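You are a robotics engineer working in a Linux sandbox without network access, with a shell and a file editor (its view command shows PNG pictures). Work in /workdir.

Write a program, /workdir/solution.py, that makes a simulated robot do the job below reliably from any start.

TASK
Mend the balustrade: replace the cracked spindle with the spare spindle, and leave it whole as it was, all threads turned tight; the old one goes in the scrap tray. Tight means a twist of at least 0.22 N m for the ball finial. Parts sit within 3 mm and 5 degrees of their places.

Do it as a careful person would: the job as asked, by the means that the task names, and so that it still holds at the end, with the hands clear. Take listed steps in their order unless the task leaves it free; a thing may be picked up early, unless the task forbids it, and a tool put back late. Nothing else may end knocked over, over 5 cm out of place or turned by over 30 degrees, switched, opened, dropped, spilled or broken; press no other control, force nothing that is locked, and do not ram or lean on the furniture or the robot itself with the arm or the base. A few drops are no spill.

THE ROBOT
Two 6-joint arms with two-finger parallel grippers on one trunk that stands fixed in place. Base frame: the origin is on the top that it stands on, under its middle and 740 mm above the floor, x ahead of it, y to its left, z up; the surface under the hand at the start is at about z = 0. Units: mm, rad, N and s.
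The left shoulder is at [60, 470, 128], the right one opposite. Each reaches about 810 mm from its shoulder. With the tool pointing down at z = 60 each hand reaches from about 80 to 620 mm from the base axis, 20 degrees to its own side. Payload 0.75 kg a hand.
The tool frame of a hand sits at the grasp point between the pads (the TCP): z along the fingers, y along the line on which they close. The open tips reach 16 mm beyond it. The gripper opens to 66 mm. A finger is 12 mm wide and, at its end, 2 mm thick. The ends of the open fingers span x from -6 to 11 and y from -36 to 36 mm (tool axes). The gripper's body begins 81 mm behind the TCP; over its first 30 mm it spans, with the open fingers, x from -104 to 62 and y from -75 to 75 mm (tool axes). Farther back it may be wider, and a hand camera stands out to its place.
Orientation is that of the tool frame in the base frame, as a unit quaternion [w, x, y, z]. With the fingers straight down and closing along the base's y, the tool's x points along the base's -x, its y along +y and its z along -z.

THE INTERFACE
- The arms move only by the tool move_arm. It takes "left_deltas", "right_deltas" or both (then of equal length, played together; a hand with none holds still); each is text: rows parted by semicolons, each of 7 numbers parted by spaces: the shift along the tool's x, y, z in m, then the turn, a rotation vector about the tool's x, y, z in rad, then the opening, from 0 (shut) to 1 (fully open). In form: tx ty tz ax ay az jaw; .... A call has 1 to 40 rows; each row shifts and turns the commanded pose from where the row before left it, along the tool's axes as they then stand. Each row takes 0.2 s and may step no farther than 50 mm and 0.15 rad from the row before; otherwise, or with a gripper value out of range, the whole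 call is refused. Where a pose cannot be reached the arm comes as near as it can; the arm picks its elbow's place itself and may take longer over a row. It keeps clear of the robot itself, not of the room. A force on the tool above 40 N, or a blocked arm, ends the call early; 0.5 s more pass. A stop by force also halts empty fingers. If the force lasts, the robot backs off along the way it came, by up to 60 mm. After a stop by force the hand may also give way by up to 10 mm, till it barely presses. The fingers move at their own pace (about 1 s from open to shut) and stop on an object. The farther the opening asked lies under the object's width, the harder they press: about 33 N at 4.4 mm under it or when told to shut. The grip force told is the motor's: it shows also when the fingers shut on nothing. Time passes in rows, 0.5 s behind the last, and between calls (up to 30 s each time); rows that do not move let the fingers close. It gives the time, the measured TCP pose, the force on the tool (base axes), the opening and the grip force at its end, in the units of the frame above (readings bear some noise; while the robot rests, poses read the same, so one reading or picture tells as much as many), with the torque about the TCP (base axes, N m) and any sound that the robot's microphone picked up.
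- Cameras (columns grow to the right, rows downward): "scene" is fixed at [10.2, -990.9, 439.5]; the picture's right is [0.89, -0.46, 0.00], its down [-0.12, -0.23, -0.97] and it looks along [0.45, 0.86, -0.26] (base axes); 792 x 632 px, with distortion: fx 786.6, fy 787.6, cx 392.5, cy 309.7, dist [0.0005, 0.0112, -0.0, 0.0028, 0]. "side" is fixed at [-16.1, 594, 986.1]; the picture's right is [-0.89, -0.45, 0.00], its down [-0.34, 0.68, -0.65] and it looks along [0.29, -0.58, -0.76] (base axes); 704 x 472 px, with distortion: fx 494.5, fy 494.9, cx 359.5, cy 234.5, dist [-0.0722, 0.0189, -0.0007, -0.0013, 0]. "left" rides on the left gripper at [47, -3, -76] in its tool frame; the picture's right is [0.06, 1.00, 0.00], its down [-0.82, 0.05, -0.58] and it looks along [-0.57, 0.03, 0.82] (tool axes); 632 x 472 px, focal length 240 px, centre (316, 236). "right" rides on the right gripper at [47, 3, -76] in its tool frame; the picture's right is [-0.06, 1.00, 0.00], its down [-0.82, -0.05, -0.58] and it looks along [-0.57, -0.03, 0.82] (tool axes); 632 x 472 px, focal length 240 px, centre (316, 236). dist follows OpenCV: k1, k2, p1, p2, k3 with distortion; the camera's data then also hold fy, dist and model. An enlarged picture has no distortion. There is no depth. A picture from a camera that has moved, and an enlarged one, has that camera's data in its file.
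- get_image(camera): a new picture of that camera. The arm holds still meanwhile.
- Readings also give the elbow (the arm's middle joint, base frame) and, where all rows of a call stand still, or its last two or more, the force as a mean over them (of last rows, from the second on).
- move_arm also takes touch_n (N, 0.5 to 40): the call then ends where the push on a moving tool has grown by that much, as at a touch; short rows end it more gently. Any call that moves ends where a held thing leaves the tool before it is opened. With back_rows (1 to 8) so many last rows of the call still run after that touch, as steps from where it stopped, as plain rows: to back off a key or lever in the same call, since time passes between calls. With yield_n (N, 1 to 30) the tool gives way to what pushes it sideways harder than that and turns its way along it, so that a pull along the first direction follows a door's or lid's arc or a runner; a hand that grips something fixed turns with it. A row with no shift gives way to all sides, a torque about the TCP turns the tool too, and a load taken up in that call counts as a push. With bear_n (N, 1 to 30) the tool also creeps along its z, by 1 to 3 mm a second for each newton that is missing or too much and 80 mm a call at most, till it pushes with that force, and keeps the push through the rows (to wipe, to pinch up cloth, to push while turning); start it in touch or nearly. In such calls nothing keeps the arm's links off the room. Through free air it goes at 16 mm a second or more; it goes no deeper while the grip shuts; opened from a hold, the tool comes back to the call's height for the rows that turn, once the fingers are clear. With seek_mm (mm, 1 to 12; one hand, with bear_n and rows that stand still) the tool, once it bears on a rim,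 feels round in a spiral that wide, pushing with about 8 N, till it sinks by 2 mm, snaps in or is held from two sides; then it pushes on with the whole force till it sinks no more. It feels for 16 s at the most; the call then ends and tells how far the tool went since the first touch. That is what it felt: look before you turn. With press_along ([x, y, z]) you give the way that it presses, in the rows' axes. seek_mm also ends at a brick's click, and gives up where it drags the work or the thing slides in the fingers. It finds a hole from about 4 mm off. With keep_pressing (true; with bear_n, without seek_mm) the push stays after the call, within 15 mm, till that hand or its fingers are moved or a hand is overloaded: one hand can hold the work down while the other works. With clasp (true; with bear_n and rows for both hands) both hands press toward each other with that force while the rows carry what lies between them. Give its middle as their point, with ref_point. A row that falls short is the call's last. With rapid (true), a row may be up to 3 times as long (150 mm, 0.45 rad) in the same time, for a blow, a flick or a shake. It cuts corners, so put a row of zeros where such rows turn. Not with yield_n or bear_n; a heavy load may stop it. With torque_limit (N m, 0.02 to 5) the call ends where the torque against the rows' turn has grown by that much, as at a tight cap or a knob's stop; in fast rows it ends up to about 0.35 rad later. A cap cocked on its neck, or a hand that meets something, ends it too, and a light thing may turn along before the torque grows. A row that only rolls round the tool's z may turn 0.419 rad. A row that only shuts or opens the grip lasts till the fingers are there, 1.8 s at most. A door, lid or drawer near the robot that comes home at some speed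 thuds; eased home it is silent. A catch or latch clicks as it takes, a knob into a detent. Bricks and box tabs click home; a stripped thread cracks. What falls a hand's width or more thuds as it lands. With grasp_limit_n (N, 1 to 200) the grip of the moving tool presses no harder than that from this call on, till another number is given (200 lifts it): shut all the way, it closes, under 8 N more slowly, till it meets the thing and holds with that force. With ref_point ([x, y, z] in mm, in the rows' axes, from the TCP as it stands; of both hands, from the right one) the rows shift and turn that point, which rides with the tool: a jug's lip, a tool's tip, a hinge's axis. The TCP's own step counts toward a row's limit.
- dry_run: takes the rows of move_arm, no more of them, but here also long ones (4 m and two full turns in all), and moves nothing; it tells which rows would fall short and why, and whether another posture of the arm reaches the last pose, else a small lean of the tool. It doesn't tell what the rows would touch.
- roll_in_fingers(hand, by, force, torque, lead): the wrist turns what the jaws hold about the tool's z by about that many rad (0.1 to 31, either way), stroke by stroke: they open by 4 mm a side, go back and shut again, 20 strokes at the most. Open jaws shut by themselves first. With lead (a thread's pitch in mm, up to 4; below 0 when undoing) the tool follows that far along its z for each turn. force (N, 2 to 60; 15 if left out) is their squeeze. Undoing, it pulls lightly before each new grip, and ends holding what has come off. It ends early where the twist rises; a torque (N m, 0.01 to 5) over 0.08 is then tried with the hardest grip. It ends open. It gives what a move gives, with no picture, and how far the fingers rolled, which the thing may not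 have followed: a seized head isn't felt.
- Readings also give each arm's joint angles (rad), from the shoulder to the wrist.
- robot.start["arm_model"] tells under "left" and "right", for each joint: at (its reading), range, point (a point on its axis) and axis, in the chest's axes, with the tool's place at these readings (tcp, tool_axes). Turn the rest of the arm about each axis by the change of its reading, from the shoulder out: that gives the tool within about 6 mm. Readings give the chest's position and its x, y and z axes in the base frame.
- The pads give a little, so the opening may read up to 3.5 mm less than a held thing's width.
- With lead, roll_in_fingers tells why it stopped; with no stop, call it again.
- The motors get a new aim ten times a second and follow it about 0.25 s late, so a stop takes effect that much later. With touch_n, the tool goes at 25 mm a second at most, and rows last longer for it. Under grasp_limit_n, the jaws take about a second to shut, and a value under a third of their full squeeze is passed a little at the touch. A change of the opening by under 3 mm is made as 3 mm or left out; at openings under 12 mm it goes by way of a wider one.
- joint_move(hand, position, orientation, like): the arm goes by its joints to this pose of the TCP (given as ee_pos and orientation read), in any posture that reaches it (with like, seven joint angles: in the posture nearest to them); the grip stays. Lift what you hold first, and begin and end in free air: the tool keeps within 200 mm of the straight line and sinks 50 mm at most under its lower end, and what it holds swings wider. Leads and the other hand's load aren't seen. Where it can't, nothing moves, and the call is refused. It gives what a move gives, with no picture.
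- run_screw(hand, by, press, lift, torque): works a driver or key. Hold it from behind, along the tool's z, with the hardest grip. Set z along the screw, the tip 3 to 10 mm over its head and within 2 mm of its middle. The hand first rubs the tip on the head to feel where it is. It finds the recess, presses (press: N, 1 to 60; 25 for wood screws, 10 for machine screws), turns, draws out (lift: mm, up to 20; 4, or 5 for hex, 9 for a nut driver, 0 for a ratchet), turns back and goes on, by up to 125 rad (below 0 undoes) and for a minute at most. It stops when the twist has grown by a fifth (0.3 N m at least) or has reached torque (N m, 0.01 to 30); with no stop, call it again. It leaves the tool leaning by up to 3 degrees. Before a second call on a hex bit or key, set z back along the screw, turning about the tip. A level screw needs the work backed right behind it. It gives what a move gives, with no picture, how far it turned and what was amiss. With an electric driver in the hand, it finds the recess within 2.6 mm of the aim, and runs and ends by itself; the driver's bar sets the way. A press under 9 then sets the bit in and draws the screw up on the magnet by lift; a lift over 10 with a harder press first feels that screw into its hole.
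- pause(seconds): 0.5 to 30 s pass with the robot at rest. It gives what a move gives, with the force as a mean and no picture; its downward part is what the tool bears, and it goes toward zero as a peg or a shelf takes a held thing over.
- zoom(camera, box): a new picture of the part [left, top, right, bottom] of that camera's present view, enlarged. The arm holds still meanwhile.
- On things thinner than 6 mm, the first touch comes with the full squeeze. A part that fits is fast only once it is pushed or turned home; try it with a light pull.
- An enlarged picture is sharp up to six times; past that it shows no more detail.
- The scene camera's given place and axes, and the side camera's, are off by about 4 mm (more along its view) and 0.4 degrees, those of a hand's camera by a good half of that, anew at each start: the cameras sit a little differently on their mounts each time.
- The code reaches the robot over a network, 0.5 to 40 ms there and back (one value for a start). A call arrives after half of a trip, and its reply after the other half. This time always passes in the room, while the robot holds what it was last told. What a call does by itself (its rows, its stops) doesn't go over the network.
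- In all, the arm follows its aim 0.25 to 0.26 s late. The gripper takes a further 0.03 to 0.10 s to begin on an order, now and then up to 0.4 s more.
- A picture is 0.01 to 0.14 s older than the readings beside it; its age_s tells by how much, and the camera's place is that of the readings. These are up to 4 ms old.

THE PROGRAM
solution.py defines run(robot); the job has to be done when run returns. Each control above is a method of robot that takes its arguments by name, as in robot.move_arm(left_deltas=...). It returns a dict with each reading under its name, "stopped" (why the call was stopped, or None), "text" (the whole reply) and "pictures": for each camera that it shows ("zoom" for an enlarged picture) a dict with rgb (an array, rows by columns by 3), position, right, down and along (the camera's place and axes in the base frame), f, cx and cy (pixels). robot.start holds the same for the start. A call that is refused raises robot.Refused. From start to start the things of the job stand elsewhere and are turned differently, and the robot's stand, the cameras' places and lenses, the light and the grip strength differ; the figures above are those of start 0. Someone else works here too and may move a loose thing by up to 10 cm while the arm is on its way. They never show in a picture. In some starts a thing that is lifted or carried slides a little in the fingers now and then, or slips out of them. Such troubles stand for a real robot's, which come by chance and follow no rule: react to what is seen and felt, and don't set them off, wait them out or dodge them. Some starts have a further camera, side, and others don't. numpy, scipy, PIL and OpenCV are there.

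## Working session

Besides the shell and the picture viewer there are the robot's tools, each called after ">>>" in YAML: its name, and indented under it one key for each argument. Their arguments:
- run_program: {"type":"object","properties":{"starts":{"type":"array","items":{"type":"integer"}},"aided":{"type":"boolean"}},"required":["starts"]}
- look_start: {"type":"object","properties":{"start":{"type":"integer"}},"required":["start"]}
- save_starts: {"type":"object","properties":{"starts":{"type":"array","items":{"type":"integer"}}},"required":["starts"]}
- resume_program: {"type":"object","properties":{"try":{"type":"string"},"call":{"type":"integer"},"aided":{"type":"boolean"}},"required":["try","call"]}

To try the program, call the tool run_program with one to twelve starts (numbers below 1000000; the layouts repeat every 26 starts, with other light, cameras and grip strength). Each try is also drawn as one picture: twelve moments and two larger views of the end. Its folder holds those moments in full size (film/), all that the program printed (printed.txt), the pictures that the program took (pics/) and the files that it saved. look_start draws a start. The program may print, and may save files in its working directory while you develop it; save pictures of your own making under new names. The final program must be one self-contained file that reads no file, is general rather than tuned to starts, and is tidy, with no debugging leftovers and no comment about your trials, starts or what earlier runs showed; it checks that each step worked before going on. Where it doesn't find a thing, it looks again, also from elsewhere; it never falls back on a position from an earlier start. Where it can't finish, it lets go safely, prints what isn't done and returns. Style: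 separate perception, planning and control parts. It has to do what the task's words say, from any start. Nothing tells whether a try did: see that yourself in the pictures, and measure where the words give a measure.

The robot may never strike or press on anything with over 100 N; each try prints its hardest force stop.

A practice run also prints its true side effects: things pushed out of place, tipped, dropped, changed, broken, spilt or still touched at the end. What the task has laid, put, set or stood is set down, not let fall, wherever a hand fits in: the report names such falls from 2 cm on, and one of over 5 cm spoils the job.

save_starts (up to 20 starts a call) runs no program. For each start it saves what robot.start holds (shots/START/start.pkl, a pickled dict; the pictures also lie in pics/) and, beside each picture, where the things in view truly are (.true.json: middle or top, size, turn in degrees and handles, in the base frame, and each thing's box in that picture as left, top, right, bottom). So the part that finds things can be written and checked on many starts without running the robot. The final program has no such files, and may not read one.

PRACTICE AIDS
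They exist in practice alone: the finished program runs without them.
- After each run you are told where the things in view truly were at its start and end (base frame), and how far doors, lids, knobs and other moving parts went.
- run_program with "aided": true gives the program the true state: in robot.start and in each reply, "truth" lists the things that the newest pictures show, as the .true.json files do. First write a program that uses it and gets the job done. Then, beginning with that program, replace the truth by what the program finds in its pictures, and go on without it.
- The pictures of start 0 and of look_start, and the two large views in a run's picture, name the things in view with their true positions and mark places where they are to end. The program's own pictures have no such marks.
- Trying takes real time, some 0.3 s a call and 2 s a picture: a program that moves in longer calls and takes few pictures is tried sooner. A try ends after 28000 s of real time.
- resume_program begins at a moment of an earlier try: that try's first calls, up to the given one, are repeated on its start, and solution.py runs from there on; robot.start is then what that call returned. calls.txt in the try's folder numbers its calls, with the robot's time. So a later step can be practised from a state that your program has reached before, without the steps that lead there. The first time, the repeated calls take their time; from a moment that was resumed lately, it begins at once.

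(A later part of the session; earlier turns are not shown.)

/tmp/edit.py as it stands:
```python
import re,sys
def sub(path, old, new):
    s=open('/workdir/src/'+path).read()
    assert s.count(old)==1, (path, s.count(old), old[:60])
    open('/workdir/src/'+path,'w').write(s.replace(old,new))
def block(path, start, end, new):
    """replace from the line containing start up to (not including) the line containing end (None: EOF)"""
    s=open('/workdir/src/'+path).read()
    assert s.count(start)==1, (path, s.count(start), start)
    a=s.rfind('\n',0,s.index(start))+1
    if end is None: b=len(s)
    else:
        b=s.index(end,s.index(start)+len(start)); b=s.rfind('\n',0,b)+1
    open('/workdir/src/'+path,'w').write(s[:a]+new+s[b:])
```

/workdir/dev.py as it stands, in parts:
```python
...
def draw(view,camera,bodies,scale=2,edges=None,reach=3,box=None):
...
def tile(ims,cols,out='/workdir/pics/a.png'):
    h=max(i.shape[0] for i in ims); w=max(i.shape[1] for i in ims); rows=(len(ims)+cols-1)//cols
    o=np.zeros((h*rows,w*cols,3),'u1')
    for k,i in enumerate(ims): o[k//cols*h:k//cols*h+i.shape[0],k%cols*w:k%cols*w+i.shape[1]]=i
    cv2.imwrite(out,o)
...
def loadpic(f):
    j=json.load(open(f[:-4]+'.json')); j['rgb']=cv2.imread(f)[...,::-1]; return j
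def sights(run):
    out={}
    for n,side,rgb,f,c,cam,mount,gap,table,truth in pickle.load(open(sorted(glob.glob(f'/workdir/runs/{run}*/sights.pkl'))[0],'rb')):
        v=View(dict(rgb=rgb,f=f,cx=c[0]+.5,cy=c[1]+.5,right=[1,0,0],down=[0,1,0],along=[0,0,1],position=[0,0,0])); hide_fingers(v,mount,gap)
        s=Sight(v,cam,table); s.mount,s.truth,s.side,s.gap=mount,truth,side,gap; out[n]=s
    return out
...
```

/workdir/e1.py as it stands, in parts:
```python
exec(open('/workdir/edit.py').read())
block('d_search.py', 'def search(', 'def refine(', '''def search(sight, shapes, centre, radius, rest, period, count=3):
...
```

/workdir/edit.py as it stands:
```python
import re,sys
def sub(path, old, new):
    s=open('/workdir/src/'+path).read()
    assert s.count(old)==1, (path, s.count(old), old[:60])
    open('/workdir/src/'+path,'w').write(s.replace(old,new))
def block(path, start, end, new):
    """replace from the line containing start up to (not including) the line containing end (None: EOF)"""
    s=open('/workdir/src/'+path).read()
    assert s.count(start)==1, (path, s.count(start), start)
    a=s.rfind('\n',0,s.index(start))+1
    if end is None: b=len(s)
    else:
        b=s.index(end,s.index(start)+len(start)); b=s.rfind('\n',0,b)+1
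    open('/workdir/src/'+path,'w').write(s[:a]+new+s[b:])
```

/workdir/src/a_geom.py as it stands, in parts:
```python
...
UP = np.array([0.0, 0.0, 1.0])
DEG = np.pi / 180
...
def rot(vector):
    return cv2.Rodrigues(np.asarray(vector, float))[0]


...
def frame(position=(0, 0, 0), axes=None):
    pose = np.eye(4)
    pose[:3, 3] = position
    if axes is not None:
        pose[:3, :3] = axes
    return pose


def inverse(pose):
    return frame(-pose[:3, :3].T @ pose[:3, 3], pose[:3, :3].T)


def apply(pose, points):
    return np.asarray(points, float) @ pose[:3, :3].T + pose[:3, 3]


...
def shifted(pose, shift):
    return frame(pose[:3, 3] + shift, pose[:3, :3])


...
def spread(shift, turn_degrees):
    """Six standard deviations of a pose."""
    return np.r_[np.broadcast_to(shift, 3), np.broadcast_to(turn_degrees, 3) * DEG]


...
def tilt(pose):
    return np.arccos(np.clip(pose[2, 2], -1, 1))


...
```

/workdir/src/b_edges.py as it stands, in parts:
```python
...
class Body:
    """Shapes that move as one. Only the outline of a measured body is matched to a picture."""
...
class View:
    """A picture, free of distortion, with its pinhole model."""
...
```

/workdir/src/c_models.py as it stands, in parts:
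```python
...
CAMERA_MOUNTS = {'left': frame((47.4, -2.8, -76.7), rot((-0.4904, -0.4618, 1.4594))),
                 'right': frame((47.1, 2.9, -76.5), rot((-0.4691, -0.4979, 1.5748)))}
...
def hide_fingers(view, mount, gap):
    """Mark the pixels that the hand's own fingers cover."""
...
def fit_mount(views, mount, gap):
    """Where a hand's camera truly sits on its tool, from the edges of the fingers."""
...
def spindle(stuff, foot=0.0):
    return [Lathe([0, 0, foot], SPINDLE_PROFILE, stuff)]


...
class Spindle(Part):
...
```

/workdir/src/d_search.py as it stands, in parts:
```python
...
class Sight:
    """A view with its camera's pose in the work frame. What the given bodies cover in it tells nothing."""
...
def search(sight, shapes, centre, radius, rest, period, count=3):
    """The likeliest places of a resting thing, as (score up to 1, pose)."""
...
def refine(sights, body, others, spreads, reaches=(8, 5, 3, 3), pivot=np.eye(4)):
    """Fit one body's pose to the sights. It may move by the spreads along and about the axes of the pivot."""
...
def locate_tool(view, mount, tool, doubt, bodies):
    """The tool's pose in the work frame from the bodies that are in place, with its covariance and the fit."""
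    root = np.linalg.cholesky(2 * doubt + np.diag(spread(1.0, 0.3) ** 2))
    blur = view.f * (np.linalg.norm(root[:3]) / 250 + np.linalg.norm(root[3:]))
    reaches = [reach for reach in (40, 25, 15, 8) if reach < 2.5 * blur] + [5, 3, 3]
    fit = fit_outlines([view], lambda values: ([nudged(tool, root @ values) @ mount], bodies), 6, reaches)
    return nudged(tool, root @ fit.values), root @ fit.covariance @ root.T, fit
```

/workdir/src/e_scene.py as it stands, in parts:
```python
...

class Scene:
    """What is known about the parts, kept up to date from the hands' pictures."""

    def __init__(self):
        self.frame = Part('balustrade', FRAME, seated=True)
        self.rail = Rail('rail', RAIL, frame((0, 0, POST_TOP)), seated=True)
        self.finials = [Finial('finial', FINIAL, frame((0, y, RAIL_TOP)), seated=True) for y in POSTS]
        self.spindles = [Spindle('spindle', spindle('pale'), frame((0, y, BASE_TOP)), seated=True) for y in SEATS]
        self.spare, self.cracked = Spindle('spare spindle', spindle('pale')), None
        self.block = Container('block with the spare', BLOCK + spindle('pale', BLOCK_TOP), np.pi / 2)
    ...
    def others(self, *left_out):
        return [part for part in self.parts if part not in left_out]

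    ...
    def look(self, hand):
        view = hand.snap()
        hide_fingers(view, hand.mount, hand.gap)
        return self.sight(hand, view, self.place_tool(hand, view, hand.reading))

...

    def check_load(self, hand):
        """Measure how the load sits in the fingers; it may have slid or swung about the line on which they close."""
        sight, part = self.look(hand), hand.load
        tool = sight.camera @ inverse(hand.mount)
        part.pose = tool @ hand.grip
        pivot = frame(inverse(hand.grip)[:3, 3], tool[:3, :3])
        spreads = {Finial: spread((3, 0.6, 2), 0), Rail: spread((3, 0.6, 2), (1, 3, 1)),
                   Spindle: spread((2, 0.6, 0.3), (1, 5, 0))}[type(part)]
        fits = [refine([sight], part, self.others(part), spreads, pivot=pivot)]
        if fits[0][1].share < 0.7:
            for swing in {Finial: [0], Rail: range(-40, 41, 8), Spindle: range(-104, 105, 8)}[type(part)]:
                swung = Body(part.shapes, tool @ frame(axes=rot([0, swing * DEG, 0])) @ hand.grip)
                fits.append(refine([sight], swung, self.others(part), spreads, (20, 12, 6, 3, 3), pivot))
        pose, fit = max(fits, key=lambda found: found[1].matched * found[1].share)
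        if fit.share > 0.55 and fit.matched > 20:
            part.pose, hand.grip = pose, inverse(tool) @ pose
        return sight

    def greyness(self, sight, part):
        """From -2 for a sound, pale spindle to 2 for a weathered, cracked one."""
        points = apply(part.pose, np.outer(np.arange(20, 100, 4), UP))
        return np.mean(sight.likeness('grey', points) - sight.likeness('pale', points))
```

```bash
cd /workdir && cat src/g_plan.py
```

```text
# ======================================================================================
# Planning: poses of the hand, routes and places to set things down
# ======================================================================================

# The outline of the open hand in the tool's frame, layer by layer from the fingertips back, as (xs, ys, z).
HAND_LAYERS = (((-6, 11), (-36, 0, 36), 16), ((-25, 25), (-68, 0, 68), -55),
               ((-35, 0, 30, 62), (-75, -37, 0, 37, 75), -78),
               ((-118, -90, -60), (-30, 0, 30), -95), ((-122,), (-30, 0, 30), -130))
HAND_POINTS = np.array([[x, y, z] for xs, ys, z in HAND_LAYERS for x in xs for y in ys], float)
BODY_POINTS = HAND_POINTS[HAND_POINTS[:, 2] < -70]
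FINGER_TIPS = np.array([[-2.1, 0, 16.5], [8.1, 0, 16.5], [-10, 0, -6], [14, 0, -14]])
TURNS = np.array([0, 40, -40, 80, -80, 120, -120, 160, -160]) * DEG


def hand_pose(position, facing, lean=0.0):
    """Fingers down, the camera looking along the heading `facing` and the fingers leaning that way too."""
    return frame(position, rot_z(facing) @ rot([0, -lean, 0]) @ np.diag([-1.0, 1.0, -1.0]))


def facing_of(pose):
    return np.arctan2(-pose[1, 0], -pose[0, 0])


def raised(pose, height):
    return shifted(pose, UP * max(height - pose[2, 3], 0))


def backed(pose, distance):
    return pose @ frame((0, 0, -distance))


def upright(place, grip, facing):
    """The tool's pose that stands a held, round thing upright at a place."""
    tool = hand_pose((0, 0, 0), facing)
    tool = frame((0, 0, 0), turning((tool @ grip)[:3, 2], UP)) @ tool
    return shifted(tool, place - (tool @ grip)[:3, 3])


def swept_points(part=None, grip=np.eye(4)):
    """Points that outline the hand and its load, in the tool's frame."""
    if part is None:
        return HAND_POINTS
    corners = np.mgrid[:2, :2, :2].reshape(3, -1).T * np.ptp(part.hull, axis=0) + part.hull.min(0)
    ribs = [np.linspace(corners[a], corners[a | bit], 12) for a in range(8) for bit in (1, 2, 4) if not a & bit]
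    return np.vstack([HAND_POINTS, apply(grip, np.vstack(ribs))])


def finger_ribs(gap):
    """Points closely spaced over both fingers, in the tool's frame."""
    ribs = np.vstack([np.linspace(a, b, 24) for hull in FINGER_HULLS for k, a in enumerate(hull) for b in hull[:k]])
    return np.vstack([finger_points(ribs, side, gap) for side in (-1, 1)])


def drawn_in(hand, pose):
    """The pose, or one a little nearer to the shoulder that the hand reaches."""
    back = -rot_z(hand.bearing(pose[:3, 3]))[:, 0]
    return next(filter(hand.reaches, (shifted(pose, shift * back) for shift in (0, 12, 24, 36))), pose)


def way_out(hand, pose, height, lane):
    """Two poses that lead from a pose up to a height and, where one is given, aside to a lane along the rail."""
    top = raised(pose, height)
    if lane is None:
        return [top, top]
    aside = [lane - pose[0, 3], 0, 0]
    return [top if hand.reaches(top) else drawn_in(hand, shifted(pose, aside)), drawn_in(hand, shifted(top, aside))]


def route_cost(room, hand, poses):
    """What speaks against going through the poses: length, low stretches and crowding. Infinite for a collision."""
    way = [pose for start, end in zip(poses, poses[1:]) for pose in hand.line(start, end)]
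    swept = np.array([apply(pose, swept_points(hand.load, hand.grip)) for pose in way])
    parts, unknown = room.clearances(swept)
    track = np.array(way)[:, :2, 3]
    under_way = np.min([np.linalg.norm(track - pose[:2, 3], axis=1) for pose in (poses[0], poses[-1])], 0) > 30
    if np.any(parts[under_way] < 3):
        return np.inf
    is_low = (swept[1:, :len(HAND_POINTS), 2].min(1) < 145) | (swept[1:, :, 2].min(1) < 60)
    low = np.linalg.norm(np.diff(track, axis=0), axis=1) @ is_low
    crowding = np.sum(3 * np.maximum(20 - parts, 0) ** 2 + np.maximum(24 - unknown, 0) ** 2)
    return crowding + 15 * len(way) + max(low - 60, 0)


def plan_route(room, hand, end):
    """Poses that lead up, across and to above the end, as low and short as leaves room all the way."""
    start, least, best = hand.pose, np.inf, None
    for lift in np.arange(0, 330, 20.0):
        height = min(start[2, 3], end[2, 3]) + lift
        for lane in (None, -60, 60, -100, 100):
            poses = way_out(hand, start, height, lane) + way_out(hand, end, height, lane)[::-1]
            if hand.reaches(*(pose for pose in poses if not np.allclose(pose, start))):
                cost = route_cost(room, hand, [start, *poses, end]) + (0 if lane is None else 60)
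                if cost < least:
                    least, best = cost, poses
        if least < 2 * lift + np.linalg.norm((end - start)[:2, 3]):
            break
    return best


def plan_lookout(room, hand, place, height, facing):
    """A pose to look at a place from: above it, or as near to that as the arm reaches with room around it."""
    points, back = swept_points(hand.load, hand.grip), -rot_z(hand.bearing(place))[:, 0]
    poses = [hand_pose(place * [1, 1, 0] + (height + lift) * UP + shift * back + [ahead, 0, 0], facing)
             for shift in range(0, 500, 20) for lift, ahead in ((0, 0), (50, 0), (0, 80), (100, 0))]
    return next((pose for pose in poses if hand.reaches(pose) and room.clearance(apply(pose, points)) > 15), hand.pose)


def plan_parking(room, hand, part, grip, near):
    """The tool's pose for setting a held finial or rail on the table near a place, with room around it.

    A finial that cannot be stood up from this grip is laid where there is room for a slanting one."""
    points, places, options = swept_points(part, grip), room.free_places(), []
    if isinstance(part, Rail):
        tools = [frame(axes=rot_z(heading(part.pose) + turn)) @ inverse(grip) for turn in TURNS / 2]
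    elif tilt(grip) > 125 * DEG:
        tools = [upright(np.zeros(3), grip, hand.bearing(near) + turn) for turn in TURNS]
    else:
        tools = [hand_pose((BALL_RADIUS + 1.5) * UP, hand.bearing(near) + turn) for turn in TURNS[3:5]]
        points = np.vstack([points @ rot([0, lean * DEG, 0]) for lean in (-48, 0, 48)])
    places = places[np.linalg.norm((places - near)[:, :2], axis=1) < 400]
    for rank, tool in enumerate(tools):
        room_left = room.clearance(places[:, None] + apply(tool, points))
        score = np.minimum(room_left, 40) - 0.06 * np.linalg.norm((places - near)[:, :2], axis=1) - 1.5 * rank
        options += [(score[k], tool, places[k]) for k in np.flatnonzero(room_left > 10)]
    for _, tool, place in sorted(options, key=lambda option: -option[0]):
        if hand.reaches(shifted(tool, place), raised(shifted(tool, place), 230)):
            return shifted(tool, place)
    return None


def list_beds(room, hand, near, count=12):
    """Free stretches of the table in the hand's reach, the nearest first, as poses whose y runs along them."""
    places, line = room.free_places()[::3], np.outer(np.linspace(-70, 70, 8), [0, 1, 0])
    beds = (frame(place, rot_z(turn)) for place in places[np.argsort(np.linalg.norm(places - near, axis=1))]
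            for turn in (0, 90 * DEG))
    beds = (bed for bed in beds
            if room.clearance(apply(bed, line)) > 45 and hand.reaches(hand_pose(bed[:3, 3] + 200 * UP, 0)))
    return [bed for _, bed in zip(range(count), beds)]


def plan_laying(room, hand, beds):
    """Poses that set a held spindle's foot on one of the beds and then let it swing down flat along the bed's y."""
    foot = apply(hand.grip, -TENON * UP)
    length, backward = np.linalg.norm(foot), foot[0] > 0
    slant = np.clip(38 * DEG - np.arctan2(abs(foot[0]), foot[2]), 0, 34 * DEG)
    offsets = length - (TENON + HEAD) / 2 - np.array([0, 12, 24])
    ends = [hand_pose(apply(bed, [0, side * offset, 18]), heading(bed) + side * (90 if backward else -90) * DEG,
                      -lean if backward else lean)
            for bed in beds for lean in (slant, slant / 2) for offset in offsets for side in (-1, 1)]
    end = roomiest(room, reachable(hand, ends, 110), BODY_POINTS)
    if end is None:
        return None
    ahead = rot_z(facing_of(end))[:, 0] * (1 if backward else -1)
    flat = np.arcsin(14 / length)
    steep = max(np.arcsin(-(end[:3, :3] @ foot)[2] / length), flat)
    return [shifted(end, length * ((np.cos(slope) - np.cos(flat)) * ahead + (np.sin(slope) - np.sin(flat)) * UP))
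            for slope in np.linspace(steep, flat, 6)]


def slanting_grasps(part, height, leans):
    """Poses that take a lying, round thing at a height along its axis, the fingers leaning toward its foot."""
    point, floor = apply(part.pose, height * UP), apply(part.pose, part.hull)[:, 2].min()
    footward = np.arctan2(-part.pose[1, 2], -part.pose[0, 2])
    poses = [hand_pose(point, footward + np.pi * (lean < 0), lean * DEG) for lean in leans]
    too_deep = [max(floor, 0) + 2 - apply(pose, FINGER_TIPS)[:, 2].min() for pose in poses]
    return [backed(pose, max(depth, 0) / -pose[2, 2]) for pose, depth in zip(poses, too_deep)]


def list_grasps(hand, part):
    """Poses of the hand that take a part, the best first."""
    bearing = hand.bearing(part.place)
    if isinstance(part, Rail):
        return [part.pose @ hand_pose(19.5 * UP, hand.inward() + turn) for turn in (0, np.pi) if not part.lies]
    if isinstance(part, Finial):
        if part.lies:
            *slanting, straight = slanting_grasps(part, BALL_HEIGHT, (48, 42, -38, 0))
            return slanting + [straight @ frame(axes=rot_z(turn * DEG)) for turn in (0, 180, 35, -35, 145, -145)]
        facings = [-np.sign(part.place[1]) * 90 * DEG] if part.seated else bearing + TURNS
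        return [hand_pose(part.place + (BALL_HEIGHT + 2) * UP, facing) for facing in facings]
    sound = part.shapes[0].stuff == 'pale'
    if part.lies and sound:
        return slanting_grasps(part, COLLAR, (-32, 45, -25, 35))
    if part.lies:
        return [pose for height in (COLLAR, BELLY) for pose in slanting_grasps(part, height, (-15, 15, -1, 0, 30))]
    collar = apply(part.pose, COLLAR * UP)
    straight = [hand_pose(collar + 2 * UP, bearing + turn) for turn in TURNS]
    return straight * sound + [backed(hand_pose(collar, bearing, lean * DEG), 4) for lean in range(14, 36, 2)]


def reachable(hand, poses, hover=40.0):
    return [pose for pose in poses if hand.reaches(pose, backed(pose, 40), shifted(pose, hover * UP))]


def roomiest(room, poses, points=HAND_POINTS):
    """Of poses in the order of preference, the one with the most room around it."""
    scores = [min(room.clearance(apply(pose, points), 4), 35) - 8 * k / len(poses) for k, pose in enumerate(poses)]
    return poses[int(np.argmax(scores))] if poses else None


def plan_grasp(room, hand, part, tried):
    """The best grasp in the hand's reach, or None, and the opening for it: narrower where the fingers lack room."""
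    body = np.vstack([BODY_POINTS, BODY_POINTS - 20 * UP, BODY_POINTS - 40 * UP])
    grasps = [pose for pose in reachable(hand, list_grasps(hand, part)) if room.clearances(apply(pose, body), 4)[0] > 4]
    untried = [pose for pose in grasps if all(apart(pose, other) > 12 for other in tried)]
    if untried or isinstance(part, Rail) and part.dropped:
        grasps = untried
    for gap in (part.width + 24, part.width + 13):
        costs = [room.brushing(apply(pose, finger_ribs(gap))) for pose in grasps]
        if min(costs, default=0) == 0:
            break
    return roomiest(room, [pose for pose, cost in zip(grasps, costs) if cost <= 1.2 * min(costs)]), gap


def plan_drag(room, hand, rail):
    """A pose, or None, with shut fingertips on a fallen rail, and the stroke that frees it or tips it off its side."""
    away = max(heading(rail.pose) + np.array([0, np.pi]),
               key=lambda way: room.clearance(rail.place + 70 * rot_z(way)[:, :1].T))
    height = apply(rail.pose, rail.hull)[:, 2].max()
    spots = apply(rail.pose, [[0, y, 8] for y in SEATS[1:3]]) * [1, 1, 0] + height * UP
    poses = [backed(hand_pose(spot, away + np.pi * (lean > 0), lean * DEG), 16)
             for lean in (25, -25, 40) for spot in spots]
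    poses = [pose for pose in reachable(hand, poses) if room.clearances(apply(pose, BODY_POINTS), 4)[0] > 4]
    return roomiest(room, poses, BODY_POINTS), rot_z(away)[:, 0] * (-30 if rail.lies else 70)
```

```bash
cd /workdir && sed -n '/^def refine/,/^def locate_tool/p' src/d_search.py; cat > t_slide.py <<'EOF'
exec(open('/workdir/dev.py').read())
P='/workdir/runs/021_start2054/pics/'
rights=sorted(glob.glob(P+'*_right.png'))[1:7]
mount=fit_mount([View(loadpic(f)) for f in rights],CAMERA_MOUNTS['right'],66.0)
j=loadpic(P+'404_right.png'); v=View(j); hide_fingers(v,mount,17.0)
cam=frame(np.array(j['position'])-[285,-100,0],np.array([j['right'],j['down'],j['along']]).T)
sc=Scene(); sc.parts=[sc.frame]+[sc.spindles[k] for k in (0,2,3)]
tool,cov,fit=locate_tool(v,mount,cam@inverse(CAMERA_MOUNTS['right']),np.diag(spread(8,2)**2),sc.parts)
print('tool',tool[:3,3],fit.share,fit.matched)
s=Sight(v,tool@mount,np.zeros(3))
grip=frame((0,0,95),rot([0,np.pi,0]))
pivot=frame(inverse(grip)[:3,3],tool[:3,:3])
ims=[]
for name,spreads in (('old',spread((2,.6,.3),(1,5,0))),('wide',spread((2,.6,4),(1,5,0)))):
  for slide in (0,5,10,15):
    for swing in ((0,) if slide or name!='old' else (0,-16,-8,8,16,24)):
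        b=Body(spindle('pale'),tool@frame((0,0,slide),rot([0,swing*DEG,0]))@grip)
        pose,fit=refine([s],b,sc.parts,spreads,(8,5,3,3) if not swing else (20,12,6,3,3),pivot)
        print(name,slide,swing,'share %.2f n %d'%(fit.share,fit.matched),'sup %.0f'%(fit.share*fit.matched),'mid',apply(pose,49*UP),'tip',apply(pose,-13*UP),'tilt %.1f'%(tilt(pose)/DEG))
        if not swing: ims.append(draw(v,s.camera,[Body(b.shapes,pose)],3,box=(270,110,360,270)))
tile(ims,8)
EOF
python3 t_slide.py
```

```text
def refine(sights, body, others, spreads, reaches=(8, 5, 3, 3), pivot=np.eye(4)):
    """Fit one body's pose to the sights. It may move by the spreads along and about the axes of the pivot."""
    occluders = [Body(other.shapes, other.pose, False) for other in others]
    hinge = frame(apply(body.pose, pivot[:3, 3]), pivot[:3, :3])
    free = np.diag(spreads)[:, np.asarray(spreads) > 0]

    def placed(values):
        return hinge @ nudged(np.eye(4), free @ values) @ inverse(hinge) @ body.pose

    def layout(values):
        return [sight.camera for sight in sights], [Body(body.shapes, placed(values)), *occluders]

    fit = fit_outlines([sight.view for sight in sights], layout, free.shape[1], reaches)
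    return placed(fit.values), fit


def locate_tool(view, mount, tool, doubt, bodies):
tool [  1.19 -32.39 142.5 ] 0.9024390243902439 111
old 0 0 share 0.60 n 43 sup 26 mid [  0.85 -34.41  96.47] tip [  0.09 -34.71  34.49] tilt 1.4
old 0 -16 share 0.20 n 4 sup 1 mid [  1.63 -21.68  98.13] tip [ 1.64 -5.38 38.32] tilt 15.3
old 0 -8 share 0.61 n 44 sup 27 mid [  0.86 -34.35  96.49] tip [  0.1  -34.71  34.51] tilt 1.4
old 0 8 share 0.40 n 33 sup 13 mid [  0.07 -38.41  96.92] tip [ -1.13 -46.47  35.47] tilt 7.6
old 0 16 share 0.26 n 23 sup 6 mid [  0.02 -40.94  97.3 ] tip [ -1.15 -52.1   36.34] tilt 10.5
old 0 24 share 0.13 n 12 sup 2 mid [  0.33 -49.47 100.56] tip [ -0.59 -74.92  44.04] tilt 24.3
old 5 0 share 0.88 n 58 sup 51 mid [  0.48 -33.46  91.42] tip [ -0.25 -33.89  29.44] tilt 1.4
old 10 0 share 0.93 n 63 sup 58 mid [  0.48 -32.2   86.51] tip [  0.07 -32.91  24.53] tilt 1.4
old 15 0 share 0.79 n 53 sup 42 mid [  0.73 -30.94  81.56] tip [  0.2  -32.5   19.59] tilt 1.9
wide 0 0 share 0.95 n 62 sup 59 mid [  0.48 -32.75  88.86] tip [ -0.09 -33.58  26.88] tilt 1.5
wide 5 0 share 0.95 n 62 sup 59 mid [  0.48 -32.52  87.67] tip [  0.01 -33.18  25.69] tilt 1.4
wide 10 0 share 0.93 n 63 sup 58 mid [  0.48 -32.22  86.56] tip [  0.07 -32.92  24.58] tilt 1.4
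wide 15 0 share 0.93 n 62 sup 57 mid [  0.52 -31.96  85.74] tip [  0.07 -32.9   23.76] tilt 1.5
```

View /workdir/pics/a.png

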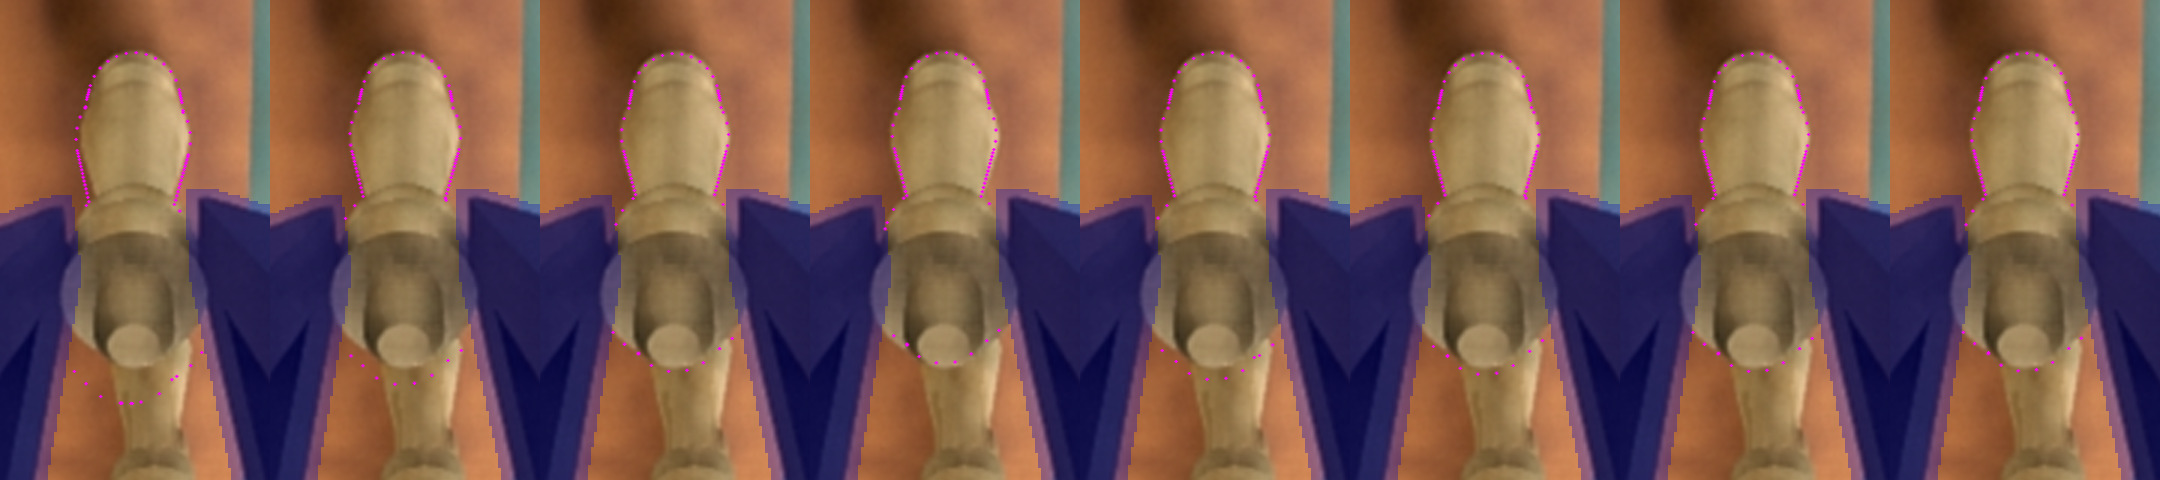

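```bash
cd /workdir && cat > t_scan.py <<'EOF'
import glob,re,numpy as np,collections
num=lambda s:np.array([float(x) for x in s.split()])
err=collections.defaultdict(list)
for f in sorted(glob.glob('runs/0*/log.txt')):
    run=f.split('/')[1]; st=int(run.split('start')[1])
    if int(run[:3])<9: continue
    L=open(f).read().split('\n'); inj=False
    for l in L:
        if 'INJECT' in l: inj=True
        if inj: break
        m=re.search(r'^\[(\d+)\]\s+load (\w+) .*corr \[(.*?)\] \[(.*?)\] mid \[(.*?)\] (.*?) \[(.*?)\] yaw (\S+) tilt (\S+)',l)
        if m:
            c,r,mid,tr=num(m[3]),num(m[4]),num(m[5]),num(m[7]); e=mid-tr
            err[m[2]].append(e)
            if abs(e[2])>4 or abs(c[2])>3: print(run,m[1],m[2],'corr',c,r,'err',e.round(1),m[6],'tilt',m[9])
        if 'left the' in l or re.search(r'TROUBLE in (take_off|fit_\w+|discard) .*slipped',l): print(run,l[:130])
for k,v in err.items(): v=np.array(v); print(k,len(v),np.median(v,0).round(1),np.percentile(np.abs(v),90,axis=0).round(1))
EOF
python3 t_scan.py | cut -c1-170 | head -70
```

```text
011_start16 [259]   CALL move_arm {'grasp_limit_n': 200} | heard: thud stopped in row 6 (right hand): the held thing left the tool; the comman
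013_start35 221 finial corr [0.6 0.3 4.9] [  0.2   0.2 109.1] err [-0.8  0.3 -1.1] ball finial tilt 4
013_start35 316 cracked corr [ 53.    1.1 -40.8] [-1.7 43.7 -0.7] err [-0.5 -0.2  1.9] cracked spindle tilt 60
013_start39 318 cracked corr [0. 0. 0.] [ 0. -0.  0.] err [-13.9  43.3 -17.8] cracked spindle tilt 58
013_start39 331 cracked corr [0. 0. 0.] [ 0. -0.  0.] err [-16.7  48.2 -44.6] cracked spindle tilt 95
013_start39 341 cracked corr [0. 0. 0.] [ 0. -0.  0.] err [-13.9  49.  -44.9] cracked spindle tilt 95
013_start39 351 cracked corr [0. 0. 0.] [ 0. -0.  0.] err [-14.   49.3 -44.4] cracked spindle tilt 96
013_start39 361 cracked corr [0. 0. 0.] [ 0. -0.  0.] err [-14.9  48.6 -45. ] cracked spindle tilt 95
013_start39 [473]   CALL move_arm {'grasp_limit_n': 200} | stops so far: 5, the hardest at 56 N stopped in row 2 (right hand): the held thing 
013_start39 [473] TROUBLE in fit_rail the rail slipped out of the fingers
013_start39 595 finial corr [-0.2  0.3 -3.1] [ 0.  0. -0.] err [-1.   2.4  0.6] ball finial tilt 3
013_start39 707 finial corr [ 0.6  1.  -3.2] [ 0. -0.  0.] err [0.1 0.7 1.8] ball finial tilt 1
014_start29 [393]   CALL move_arm {'grasp_limit_n': 200} | heard: thud stopped in row 7 (right hand): the held thing left the tool; the comman
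014_start29 [393] TROUBLE in fit_rail the rail slipped out of the fingers
014_start29 [417]   CALL move_arm {'grasp_limit_n': 200} | stopped in row 2 (right hand): the held thing left the tool; the commanded pose is 
014_start29 [417] TROUBLE in fit_rail the rail slipped out of the fingers
014_start42 331 cracked corr [ 48.8   1.2 -38. ] [-1.3 40.3 -0.5] err [-0.8  0.5 -0.1] cracked spindle tilt 58
014_start51 335 cracked corr [ 44.1   0.1 -34.5] [-0.2 37.3 -0. ] err [-0.6  0.5  0.3] cracked spindle tilt 57
014_start51 [348] TROUBLE in discard the cracked spindle slipped out of the fingers
014_start51 376 cracked corr [-7.   0.8  9.7] [-0.4 -6.6  0.1] err [ 0.7 -2.6  0. ] cracked spindle tilt 72
014_start51 542 finial corr [ 0.1 -1.8 -3.2] [-0.  0. -0.] err [ 0.3 -0.3  1.3] ball finial tilt 0
015_start32 606 finial corr [ 2.2 -0.  -3.2] [ 0. -0. -0.] err [0.5 0.5 1.5] ball finial tilt 1
015_start33 353 spare corr [ 0.4 -0.7 -0.1] [-0.   2.2 -0. ] err [ 0.6  3.3 -6.5] spare spindle tilt 1
015_start33 365 spare corr [ 0.8  0.1 -0.1] [-0.3  0.9  0. ] err [ 0.4  3.3 -6.7] spare spindle tilt 1
015_start33 471 finial corr [ 0.5  0.5 -3.6] [-0.  0. -0.] err [-0.8  1.   1.5] ball finial tilt 1
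015_start45 231 finial corr [ 0.1  0.1 -3.4] [-1.000e-01  1.000e-01  1.101e+02] err [1.2 0.5 1.4] ball finial tilt 0
016_start27 [301]   CALL move_arm {'grasp_limit_n': 200} | heard: thud stopped in row 6 (left hand): the held thing left the tool; the command
016_start27 [301] TROUBLE in discard the cracked spindle slipped out of the fingers
016_start27 340 cracked corr [2.8 0.6 4.5] [-0.7  2.9 -0. ] err [-0.6  0.4  1.2] cracked spindle tilt 72
016_start27 473 finial corr [-0.2  0.5 -3.4] [-0.  0.  0.] err [-0.2 -1.1  2.4] ball finial tilt 1
016_start49 [266]   CALL move_arm {'grasp_limit_n': 200} | stopped in row 6 (right hand): the held thing left the tool; the commanded pose is 
016_start49 [266] TROUBLE in take_off the rail slipped out of the fingers
016_start49 [336]   CALL move_arm {'grasp_limit_n': 200} | heard: thud stopped in row 17 (left hand): the held thing left the tool; the comman
016_start49 [336] TROUBLE in discard the cracked spindle slipped out of the fingers
016_start51 263 rail corr [-0.2 -0.   4. ] [ 0.1  0.2 -0.1] err [-0.3  0.5  0.6] top rail tilt 1
016_start51 724 finial corr [ 0.2 -0.1  3.6] [  -0.2   -0.8 -149.9] err [ 0.1 -0.8  0.1] ball finial tilt 1
017_start1250 131 finial corr [-0.  0.  0.] [-0.  0.  0.] err [-0.2  2.9  4.2] ball finial tilt 4
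018_start1616 128 finial corr [ 0.1 -0.   4.2] [0. 0. 0.] err [ 0.2 -0.2  1.4] ball finial tilt 0
018_start1616 222 finial corr [-2.1  0.3 -5.6] [ -0.4   0.5 110.1] err [0.1 0.5 0.4] ball finial tilt 3
018_start1806 126 finial corr [ 0.  -0.   3.8] [-0. -0. -0.] err [-0.5  0.4  0.9] ball finial tilt 2
018_start1806 219 finial corr [-0.6  0.  -5.6] [  0.7   0.3 113.2] err [1.4 0.1 1.4] ball finial tilt 1
019_start1616 223 finial corr [-0.2  0.2  5.1] [  0.4  -0.5 109.1] err [0.2 0.3 0.4] ball finial tilt 1
020_start1631 133 finial corr [-0.2  0.   4.7] [-0. -0. -0.] err [-0.7  0.7  1.3] ball finial tilt 1
020_start1631 225 finial corr [-1.   0.1 -3.7] [3.000e-01 1.000e-01 1.103e+02] err [ 1.7 -0.3  1.3] ball finial tilt 1
020_start1705 [386]   CALL move_arm {'grasp_limit_n': 200} | stopped in row 1 (right hand): the held thing left the tool; the commanded pose is 
020_start1705 [386] TROUBLE in fit_rail the rail slipped out of the fingers
020_start1938 217 finial corr [0.6 0.3 5.2] [  0.4   0.5 109.2] err [0.8 0.3 1. ] ball finial tilt 0
finial 503 [0.  0.1 1. ] [1.2 1.3 1.7]
rail 256 [0.1 0.3 0. ] [0.7 1.  0.8]
cracked 115 [ 0.2  0.1 -0.1] [1.  1.2 1.7]
spare 85 [ 0.4  0.6 -0.2] [1.3 1.8 1. ]
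```

```bash
cd /workdir && cat > t_loose.py <<'EOF'
exec(open('/workdir/dev.py').read())
import re
num=lambda s:np.array([float(x) for x in s.split()])
rows=[]
for f in sorted(glob.glob('runs/01[56]*/log.txt')+glob.glob('runs/022*/log.txt')):
    run=f.split('/')[1]
    try: S=sights(run)
    except Exception: continue
    for l in open(f):
        m=re.search(r'^\[(\d+)\]\s+load (spare|cracked) \[(.*?)\] rv\[(.*?)\] .* mid \[(.*?)\] (.*?) \[(.*?)\] yaw',l)
        if not m or int(m[1]) not in S: continue
        s=S[int(m[1])]; pose=frame(num(m[3]),rot(num(m[4])*DEG)); tr=num(m[7]); tool=s.camera@inverse(s.mount)
        sc=Scene(); others=[sc.frame]+[sc.spindles[k] for k in (0,2,3)]
        grip=inverse(tool)@pose; pivot=frame(inverse(grip)[:3,3],tool[:3,:3]); sh=spindle('pale' if m[2]=='spare' else 'grey')
        out=[m[2]=='spare']
        for sp,off in ((spread((2,.6,.3),(1,5,0)),0),(spread((2,.6,3),(1,5,0)),0),(spread((2,.6,3),(1,5,0)),-8),(spread((2,.6,.3),(1,5,0)),5),(spread((2,.6,.3),(1,5,0)),10)):
            p,fit=refine([s],Body(sh,shifted(pose,off*UP)),others,sp,pivot=pivot)
            out+=[fit.share,fit.share*fit.matched,*(apply(p,49*UP)-tr)]
        rows.append(out)
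R=np.array(rows,float)
for kind in (1,0):
    A=R[R[:,0]==kind][:,1:].reshape(-1,5,5); print('spare' if kind else 'cracked',len(A))
    for k,n in enumerate(('stiff','loose','loose from -8','stiff from +5','stiff from +10')):
        print(' ',n,'share',np.percentile(A[:,k,0],[5,50,95]),'sup/stiff',np.percentile(A[:,k,1]/A[:,0,1],[5,50,95,100]),'err med',np.median(A[:,k,2:],0),'p90',np.percentile(np.abs(A[:,k,2:]),90,axis=0))
EOF
python3 t_loose.py
```

```text
spare 43
  stiff share [0.25 0.66 0.95] sup/stiff [1. 1. 1. 1.] err med [ 0.49  0.61 -0.18] p90 [1.69 1.45 1.03]
  loose share [0.26 0.81 0.97] sup/stiff [0.85 1.01 1.21 1.51] err med [0.39 0.43 0.41] p90 [1.44 1.15 1.61]
  loose from -8 share [0.08 0.64 0.95] sup/stiff [0.06 0.83 1.09 1.12] err med [ 0.57  1.37 -2.93] p90 [5.24 3.12 7.37]
  stiff from +5 share [0.14 0.74 0.87] sup/stiff [0.24 0.67 0.98 1.64] err med [-0.06 -0.75  4.7 ] p90 [2.6  1.57 5.19]
  stiff from +10 share [0.08 0.35 0.63] sup/stiff [0.09 0.26 0.5  1.29] err med [-0.29 -0.8   9.72] p90 [ 4.24  2.09 10.21]
cracked 43
  stiff share [0.21 0.77 0.99] sup/stiff [1. 1. 1. 1.] err med [ 0.19 -0.6   0.18] p90 [1.39 1.76 1.41]
  loose share [0.2  0.79 0.99] sup/stiff [0.85 1.   1.11 1.4 ] err med [ 0.24 -0.52  0.14] p90 [1.33 1.73 1.63]
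  loose from -8 share [0.11 0.79 0.96] sup/stiff [0.31 0.72 1.   1.07] err med [ 0.48 -0.86 -2.76] p90 [2.51 1.93 8.68]
  stiff from +5 share [0.04 0.7  0.82] sup/stiff [0.03 0.65 0.9  1.14] err med [-0.79  0.45  4.66] p90 [3.62 2.14 6.49]
  stiff from +10 share [0.   0.39 0.62] sup/stiff [0.   0.22 0.55 0.75] err med [-0.88  0.92  9.56] p90 [ 2.16  2.74 11.07]
```

```bash
cd /workdir && cp -r src bak/src_v1 && cat > e6.py <<'EOF'
exec(open('/workdir/edit.py').read())
s=open('src/e_scene.py').read()
a=s.index('    def check_load(self, hand):'); b=s.index('    def greyness(self')
s=s[:a]+'''    def check_load(self, hand):
        """Look at the load and correct how it sits in the fingers."""
        sight, part = self.look(hand), hand.load
        tool = sight.camera @ inverse(hand.mount)
        hand.grip = measure_grip(sight, part, tool, hand.grip, self.others(part))
        part.pose = tool @ hand.grip
        return sight

'''+s[b:]
s=s.replace('''class Scene:
''','''def measure_grip(sight, part, tool, grip, others):
    """How a part sits in the fingers; it may have slid, or swung about the line on which they close."""
    pivot = frame(inverse(grip)[:3, 3], tool[:3, :3])
    spreads = {Finial: spread((3, 0.6, 2), 0), Rail: spread((3, 0.6, 2), (1, 3, 1)),
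               Spindle: spread((2, 0.6, 2), (1, 5, 0))}[type(part)]

    def fitted(guess, reaches, credit=1.0):
        pose, fit = refine([sight], Body(part.shapes, guess), others, spreads, reaches, pivot)
        return credit * fit.matched * fit.share, pose, fit

    fits = [fitted(tool @ grip, (8, 5, 3, 3), 1.1)]
    if fits[0][2].share < 0.85:
        fits += [fitted(shifted(tool @ grip, -slide * UP), (8, 5, 3, 3)) for slide in (-6, 6, 12, 18)]
    if fits[0][2].share < 0.7:
        swings = {Finial: [0], Rail: range(-40, 41, 8), Spindle: range(-104, 105, 8)}[type(part)]
        fits += [fitted(tool @ frame(axes=rot([0, swing * DEG, 0])) @ grip, (20, 12, 6, 3, 3)) for swing in swings]
    _, pose, fit = max(fits, key=lambda found: found[0])
    return inverse(tool) @ pose if fit.share > 0.55 and fit.matched > 20 else grip


class Scene:
''')
open('src/e_scene.py','w').write(s)
EOF
python3 e6.py; cat > t_grip.py <<'EOF'
exec(open('/workdir/dev.py').read())
import re,multiprocessing as mp
num=lambda s:np.array([float(x) for x in s.split()])
def one(f):
    rows=[]; run=f.split('/')[1]
    try: S=sights(run)
    except Exception: return rows
    for l in open(f):
        m=re.search(r'^\[(\d+)\]\s+load (\w+) \[(.*?)\] rv\[(.*?)\] .* mid \[(.*?)\] (.*?) \[(.*?)\] yaw',l)
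        if not m or int(m[1]) not in S: continue
        s=S[int(m[1])]; pose=frame(num(m[3]),rot(num(m[4])*DEG)); tr=num(m[7]); tool=s.camera@inverse(s.mount)
        sc=Scene(); others=[sc.frame]+[sc.spindles[k] for k in (0,2,3)]
        part={'spare':sc.spare,'cracked':Spindle('c',spindle('grey')),'rail':sc.rail,'finial':sc.finials[0]}[m[2]]
        if m[2]=='finial': others+=[sc.rail]
        e0=num(m[5])-tr
        for up in (0,6,12):
            g=measure_grip(s,part,tool,inverse(tool)@shifted(pose,up*UP),others)
            rows.append((m[2],up,run,int(m[1]),e0,apply(tool@g,part.middle)-tr))
    return rows
if __name__=='__main__':
    R=sum(mp.Pool(mp.cpu_count()).map(one,sorted(glob.glob('runs/01[56]*/log.txt')+glob.glob('runs/022*/log.txt'))),[])
    for kind in ('spare','cracked','rail','finial'):
        E=np.array([r[4] for r in R if r[0]==kind and r[1]==0]); print(kind,len(E),'old p50/p90/max',np.percentile(np.abs(E),[50,90,100],axis=0).round(1).tolist())
        for up in (0,6,12):
            E=np.array([r[5] for r in R if r[0]==kind and r[1]==up]); print('   slid',up,np.percentile(np.abs(E),[50,90,100],axis=0).round(1).tolist())
    for r in R:
        if r[0]=='spare' and np.abs(r[5]).max()>3.5 or r[1]==0 and np.abs(r[5]).max()>3.5: print(r[:4],r[4].round(1),r[5].round(1))
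EOF
nproc; time python3 t_grip.py
```

```text
2
spare 43 old p50/p90/max [[0.4, 0.5, 0.3], [1.3, 1.5, 1.2], [1.8, 3.3, 6.7]]
   slid 0 [[0.4, 0.5, 0.4], [1.3, 1.3, 1.1], [1.8, 1.8, 1.9]]
   slid 6 [[0.4, 0.5, 4.0], [1.5, 1.2, 6.2], [25.0, 10.1, 17.3]]
   slid 12 [[0.5, 0.6, 2.2], [1.5, 1.5, 12.2], [22.0, 9.1, 20.8]]
cracked 43 old p50/p90/max [[0.4, 0.4, 0.6], [0.7, 1.1, 1.4], [2.2, 1.2, 2.1]]
   slid 0 [[0.3, 0.4, 0.6], [1.0, 1.1, 1.8], [43.2, 1.4, 12.7]]
   slid 6 [[0.3, 0.3, 3.3], [0.9, 1.0, 7.2], [3.0, 1.4, 8.0]]
   slid 12 [[0.3, 0.4, 2.1], [0.9, 1.1, 13.2], [2.9, 1.5, 14.0]]
rail 130 old p50/p90/max [[0.3, 0.4, 0.3], [0.7, 0.9, 0.8], [1.2, 1.6, 2.6]]
   slid 0 [[0.3, 0.4, 0.3], [0.7, 0.9, 0.8], [1.2, 1.6, 2.7]]
   slid 6 [[0.3, 0.4, 0.4], [0.7, 0.9, 0.8], [1.2, 1.5, 6.1]]
   slid 12 [[0.3, 0.4, 0.4], [0.7, 0.9, 0.8], [1.3, 1.5, 12.1]]
finial 256 old p50/p90/max [[0.4, 0.5, 1.0], [1.1, 1.3, 1.7], [2.2, 2.9, 2.9]]
   slid 0 [[0.4, 0.6, 1.0], [1.2, 1.3, 1.7], [2.1, 2.9, 3.1]]
   slid 6 [[0.4, 0.6, 1.1], [1.2, 1.3, 1.9], [2.0, 2.9, 8.0]]
   slid 12 [[0.4, 0.6, 1.0], [1.2, 1.3, 1.9], [2.0, 2.9, 14.0]]
('spare', 6, '015_start32', 350) [-0.1  0.5 -0.4] [-0.1  0.5  5.6]
('spare', 12, '015_start32', 350) [-0.1  0.5 -0.4] [-0.1  0.5 11.6]
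('spare', 6, '015_start33', 347) [1.2 0.4 0.2] [1.3 0.4 6.2]
('spare', 12, '015_start33', 347) [1.2 0.4 0.2] [ 1.3  0.4 12.2]
('spare', 6, '015_start36', 345) [1.3 0.6 0.6] [1.4 0.6 6.6]
('spare', 12, '015_start36', 345) [1.3 0.6 0.6] [ 1.4  0.6 12.6]
('spare', 6, '015_start38', 340) [1.  0.7 0.2] [1.  0.7 6.2]
('spare', 12, '015_start38', 340) [1.  0.7 0.2] [ 1.   0.7 12.2]
('spare', 6, '015_start39', 353) [-0.4  1.8 -0.3] [-0.4  1.8  5.7]
('spare', 12, '015_start39', 353) [-0.4  1.8 -0.3] [-0.4  1.8 11.7]
('spare', 6, '015_start41', 352) [-0.5  0.5  0.4] [-0.5  0.5  6.4]
('spare', 12, '015_start41', 352) [-0.5  0.5  0.4] [-0.5  0.5 12.4]
('spare', 6, '015_start44', 345) [ 0.1 -0.3  0.1] [ 0.1 -0.3  6.1]
('spare', 12, '015_start44', 345) [ 0.1 -0.3  0.1] [ 0.1 -0.3 12.1]
('spare', 6, '015_start45', 355) [ 0.4 -0.5 -0.4] [ 0.4 -0.5  5.6]
('spare', 12, '015_start45', 355) [ 0.4 -0.5 -0.4] [ 0.4 -0.5 11.6]
('spare', 6, '015_start46', 347) [1.1 0.4 0.2] [1.1 0.3 6.2]
('spare', 12, '015_start46', 347) [1.1 0.4 0.2] [ 1.1  0.3 12.2]
('spare', 6, '016_start26', 354) [ 1.   1.6 -0.1] [25.  10.1 17.3]
('spare', 12, '016_start26', 354) [ 1.   1.6 -0.1] [22.   9.1 20.8]
('cracked', 0, '016_start27', 340) [-0.6  0.4  1.2] [-3.   0.1  3.9]
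('spare', 6, '016_start27', 380) [1.5 0.5 0.2] [1.5 0.5 6.2]
('spare', 12, '016_start27', 380) [1.5 0.5 0.2] [ 1.5  0.5 12.2]
('spare', 6, '016_start27', 386) [-0.4  0.3 -0.3] [-0.4 -0.9  3.6]
('spare', 6, '016_start31', 344) [ 1.8  0.2 -0.2] [1.8 0.2 5.8]
('spare', 12, '016_start31', 344) [ 1.8  0.2 -0.2] [ 1.8  0.2 11.8]
('spare', 6, '016_start31', 350) [ 0.9  0.3 -0.3] [ 0.8 -0.7  4.5]
('cracked', 0, '016_start42', 307) [0.  0.6 0.2] [43.2  1.2 12.7]
('spare', 6, '016_start42', 348) [-0.4  0.5 -0.5] [-0.3  0.6  5.5]
('spare', 12, '016_start42', 348) [-0.4  0.5 -0.5] [-0.3  0.6 11.5]
('spare', 6, '016_start43', 349) [0.5 0.8 0. ] [0.5 0.8 6. ]
('spare', 12, '016_start43', 349) [0.5 0.8 0. ] [ 0.5  0.8 12. ]
('spare', 6, '016_start47', 346) [1.7 0.6 0. ] [1.8 0.6 6. ]
('spare', 12, '016_start47', 346) [1.7 0.6 0. ] [ 1.8  0.6 12. ]
('spare', 6, '016_start47', 352) [ 0.5  0.8 -0.2] [ 0.5 -0.5  4. ]
('spare', 6, '016_start48', 342) [1.2 0.5 0.1] [1.2 0.4 6.1]
('spare', 12, '016_start48', 342) [1.2 0.5 0.1] [ 1.2  0.4 12.1]
('spare', 6, '016_start49', 469) [0.4 0.1 0.2] [0.5 0.2 6.2]
('spare', 12, '016_start49', 469) [0.4 0.1 0.2] [ 0.5  0.2 12.2]
('spare', 6, '016_start50', 352) [-0.2  0.4  1.3] [-0.3  0.4  7.3]
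('spare', 12, '016_start50', 352) [-0.2  0.4  1.3] [-0.3  0.4 13.3]
('spare', 6, '016_start51', 343) [ 0.8  0.2 -0.8] [0.9 0.2 5.2]
('spare', 12, '016_start51', 343) [ 0.8  0.2 -0.8] [ 0.9  0.2 11.2]
('spare', 6, '022_start2054', 354) [ 1.5  0.4 -0.4] [1.5 0.4 5.6]
('spare', 12, '022_start2054', 354) [ 1.5  0.4 -0.4] [ 1.5  0.4 11.6]
real	2m38.491s
user	5m7.845s
sys	0m1.229s
```

```bash
cd /workdir && cat > t_grip2.py <<'EOF'
exec(open('/workdir/dev.py').read())
import re
num=lambda s:np.array([float(x) for x in s.split()])
_r=refine; log=[]
def refine(*a,**k):
    o=_r(*a,**k); log.append(o); return o
for run,n,up,sw in (('016_start42',307,0,0),('016_start26',354,6,0),('016_start27',340,0,0),('013_start35',316,0,-43),('014_start42',331,0,-40),('014_start51',335,0,-37),('016_start27',386,0,30),('016_start47',352,0,-20),('016_start47',346,0,-20)):
    try: S=sights(run)
    except Exception as e: print(run,e); continue
    for l in open(f'runs/{run}/log.txt'):
        m=re.search(r'^\[(\d+)\]\s+load (\w+) \[(.*?)\] rv\[(.*?)\] .* mid \[(.*?)\] (.*?) \[(.*?)\] yaw',l)
        if not m or int(m[1])!=n: continue
        s=S[n]; pose=frame(num(m[3]),rot(num(m[4])*DEG)); tr=num(m[7]); tool=s.camera@inverse(s.mount)
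        sc=Scene(); others=[sc.frame]+[sc.spindles[k] for k in (0,2,3)]
        part={'spare':sc.spare,'cracked':Spindle('c',spindle('grey'))}[m[2]]; log.clear()
        g=measure_grip(s,part,tool,frame(axes=rot([0,sw*DEG,0]))@inverse(tool)@shifted(pose,up*UP),others)
        print(run,n,'first %.2f %d'%(log[0][1].share,log[0][1].matched),[('%.2f'%f.share,f.matched,round(float(np.linalg.norm(apply(p,part.middle)-tr)),1)) for p,f in sorted(log,key=lambda o:-o[1].share*o[1].matched)[:4]])
EOF
python3 t_grip2.py
```

```text
016_start42 307 first 0.22 21 [('0.62', 21, 45.0), ('0.61', 20, 45.0), ('0.23', 23, 54.5), ('0.23', 23, 53.4)]
016_start26 354 first 0.20 18 [('0.79', 22, 32.0), ('0.79', 22, 32.1), ('0.42', 34, 2.1), ('0.38', 30, 2.6)]
016_start27 340 first 0.77 73 [('0.81', 79, 4.9), ('0.77', 73, 1.9), ('0.69', 71, 1.5), ('0.39', 39, 12.0)]
013_start35 316 first 0.13 13 [('0.36', 47, 0.9), ('0.36', 46, 0.8), ('0.28', 33, 10.5), ('0.26', 31, 9.6)]
014_start42 331 first 0.24 25 [('0.45', 50, 1.2), ('0.44', 47, 2.9), ('0.44', 43, 37.3), ('0.41', 45, 2.1)]
014_start51 335 first 0.34 36 [('0.40', 49, 15.2), ('0.41', 43, 21.4), ('0.40', 44, 26.4), ('0.36', 47, 11.4)]
016_start27 386 first 0.15 14 [('0.97', 69, 0.8), ('0.97', 68, 1.1), ('0.94', 68, 0.7), ('0.47', 29, 46.2)]
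016_start47 352 first 0.32 7 [('0.97', 75, 1.8), ('0.97', 74, 1.4), ('0.97', 74, 1.2), ('0.97', 74, 1.2)]
016_start47 346 first 0.20 4 [('0.40', 30, 1.7), ('0.39', 30, 1.6), ('0.37', 28, 2.0), ('0.63', 12, 34.0)]
```

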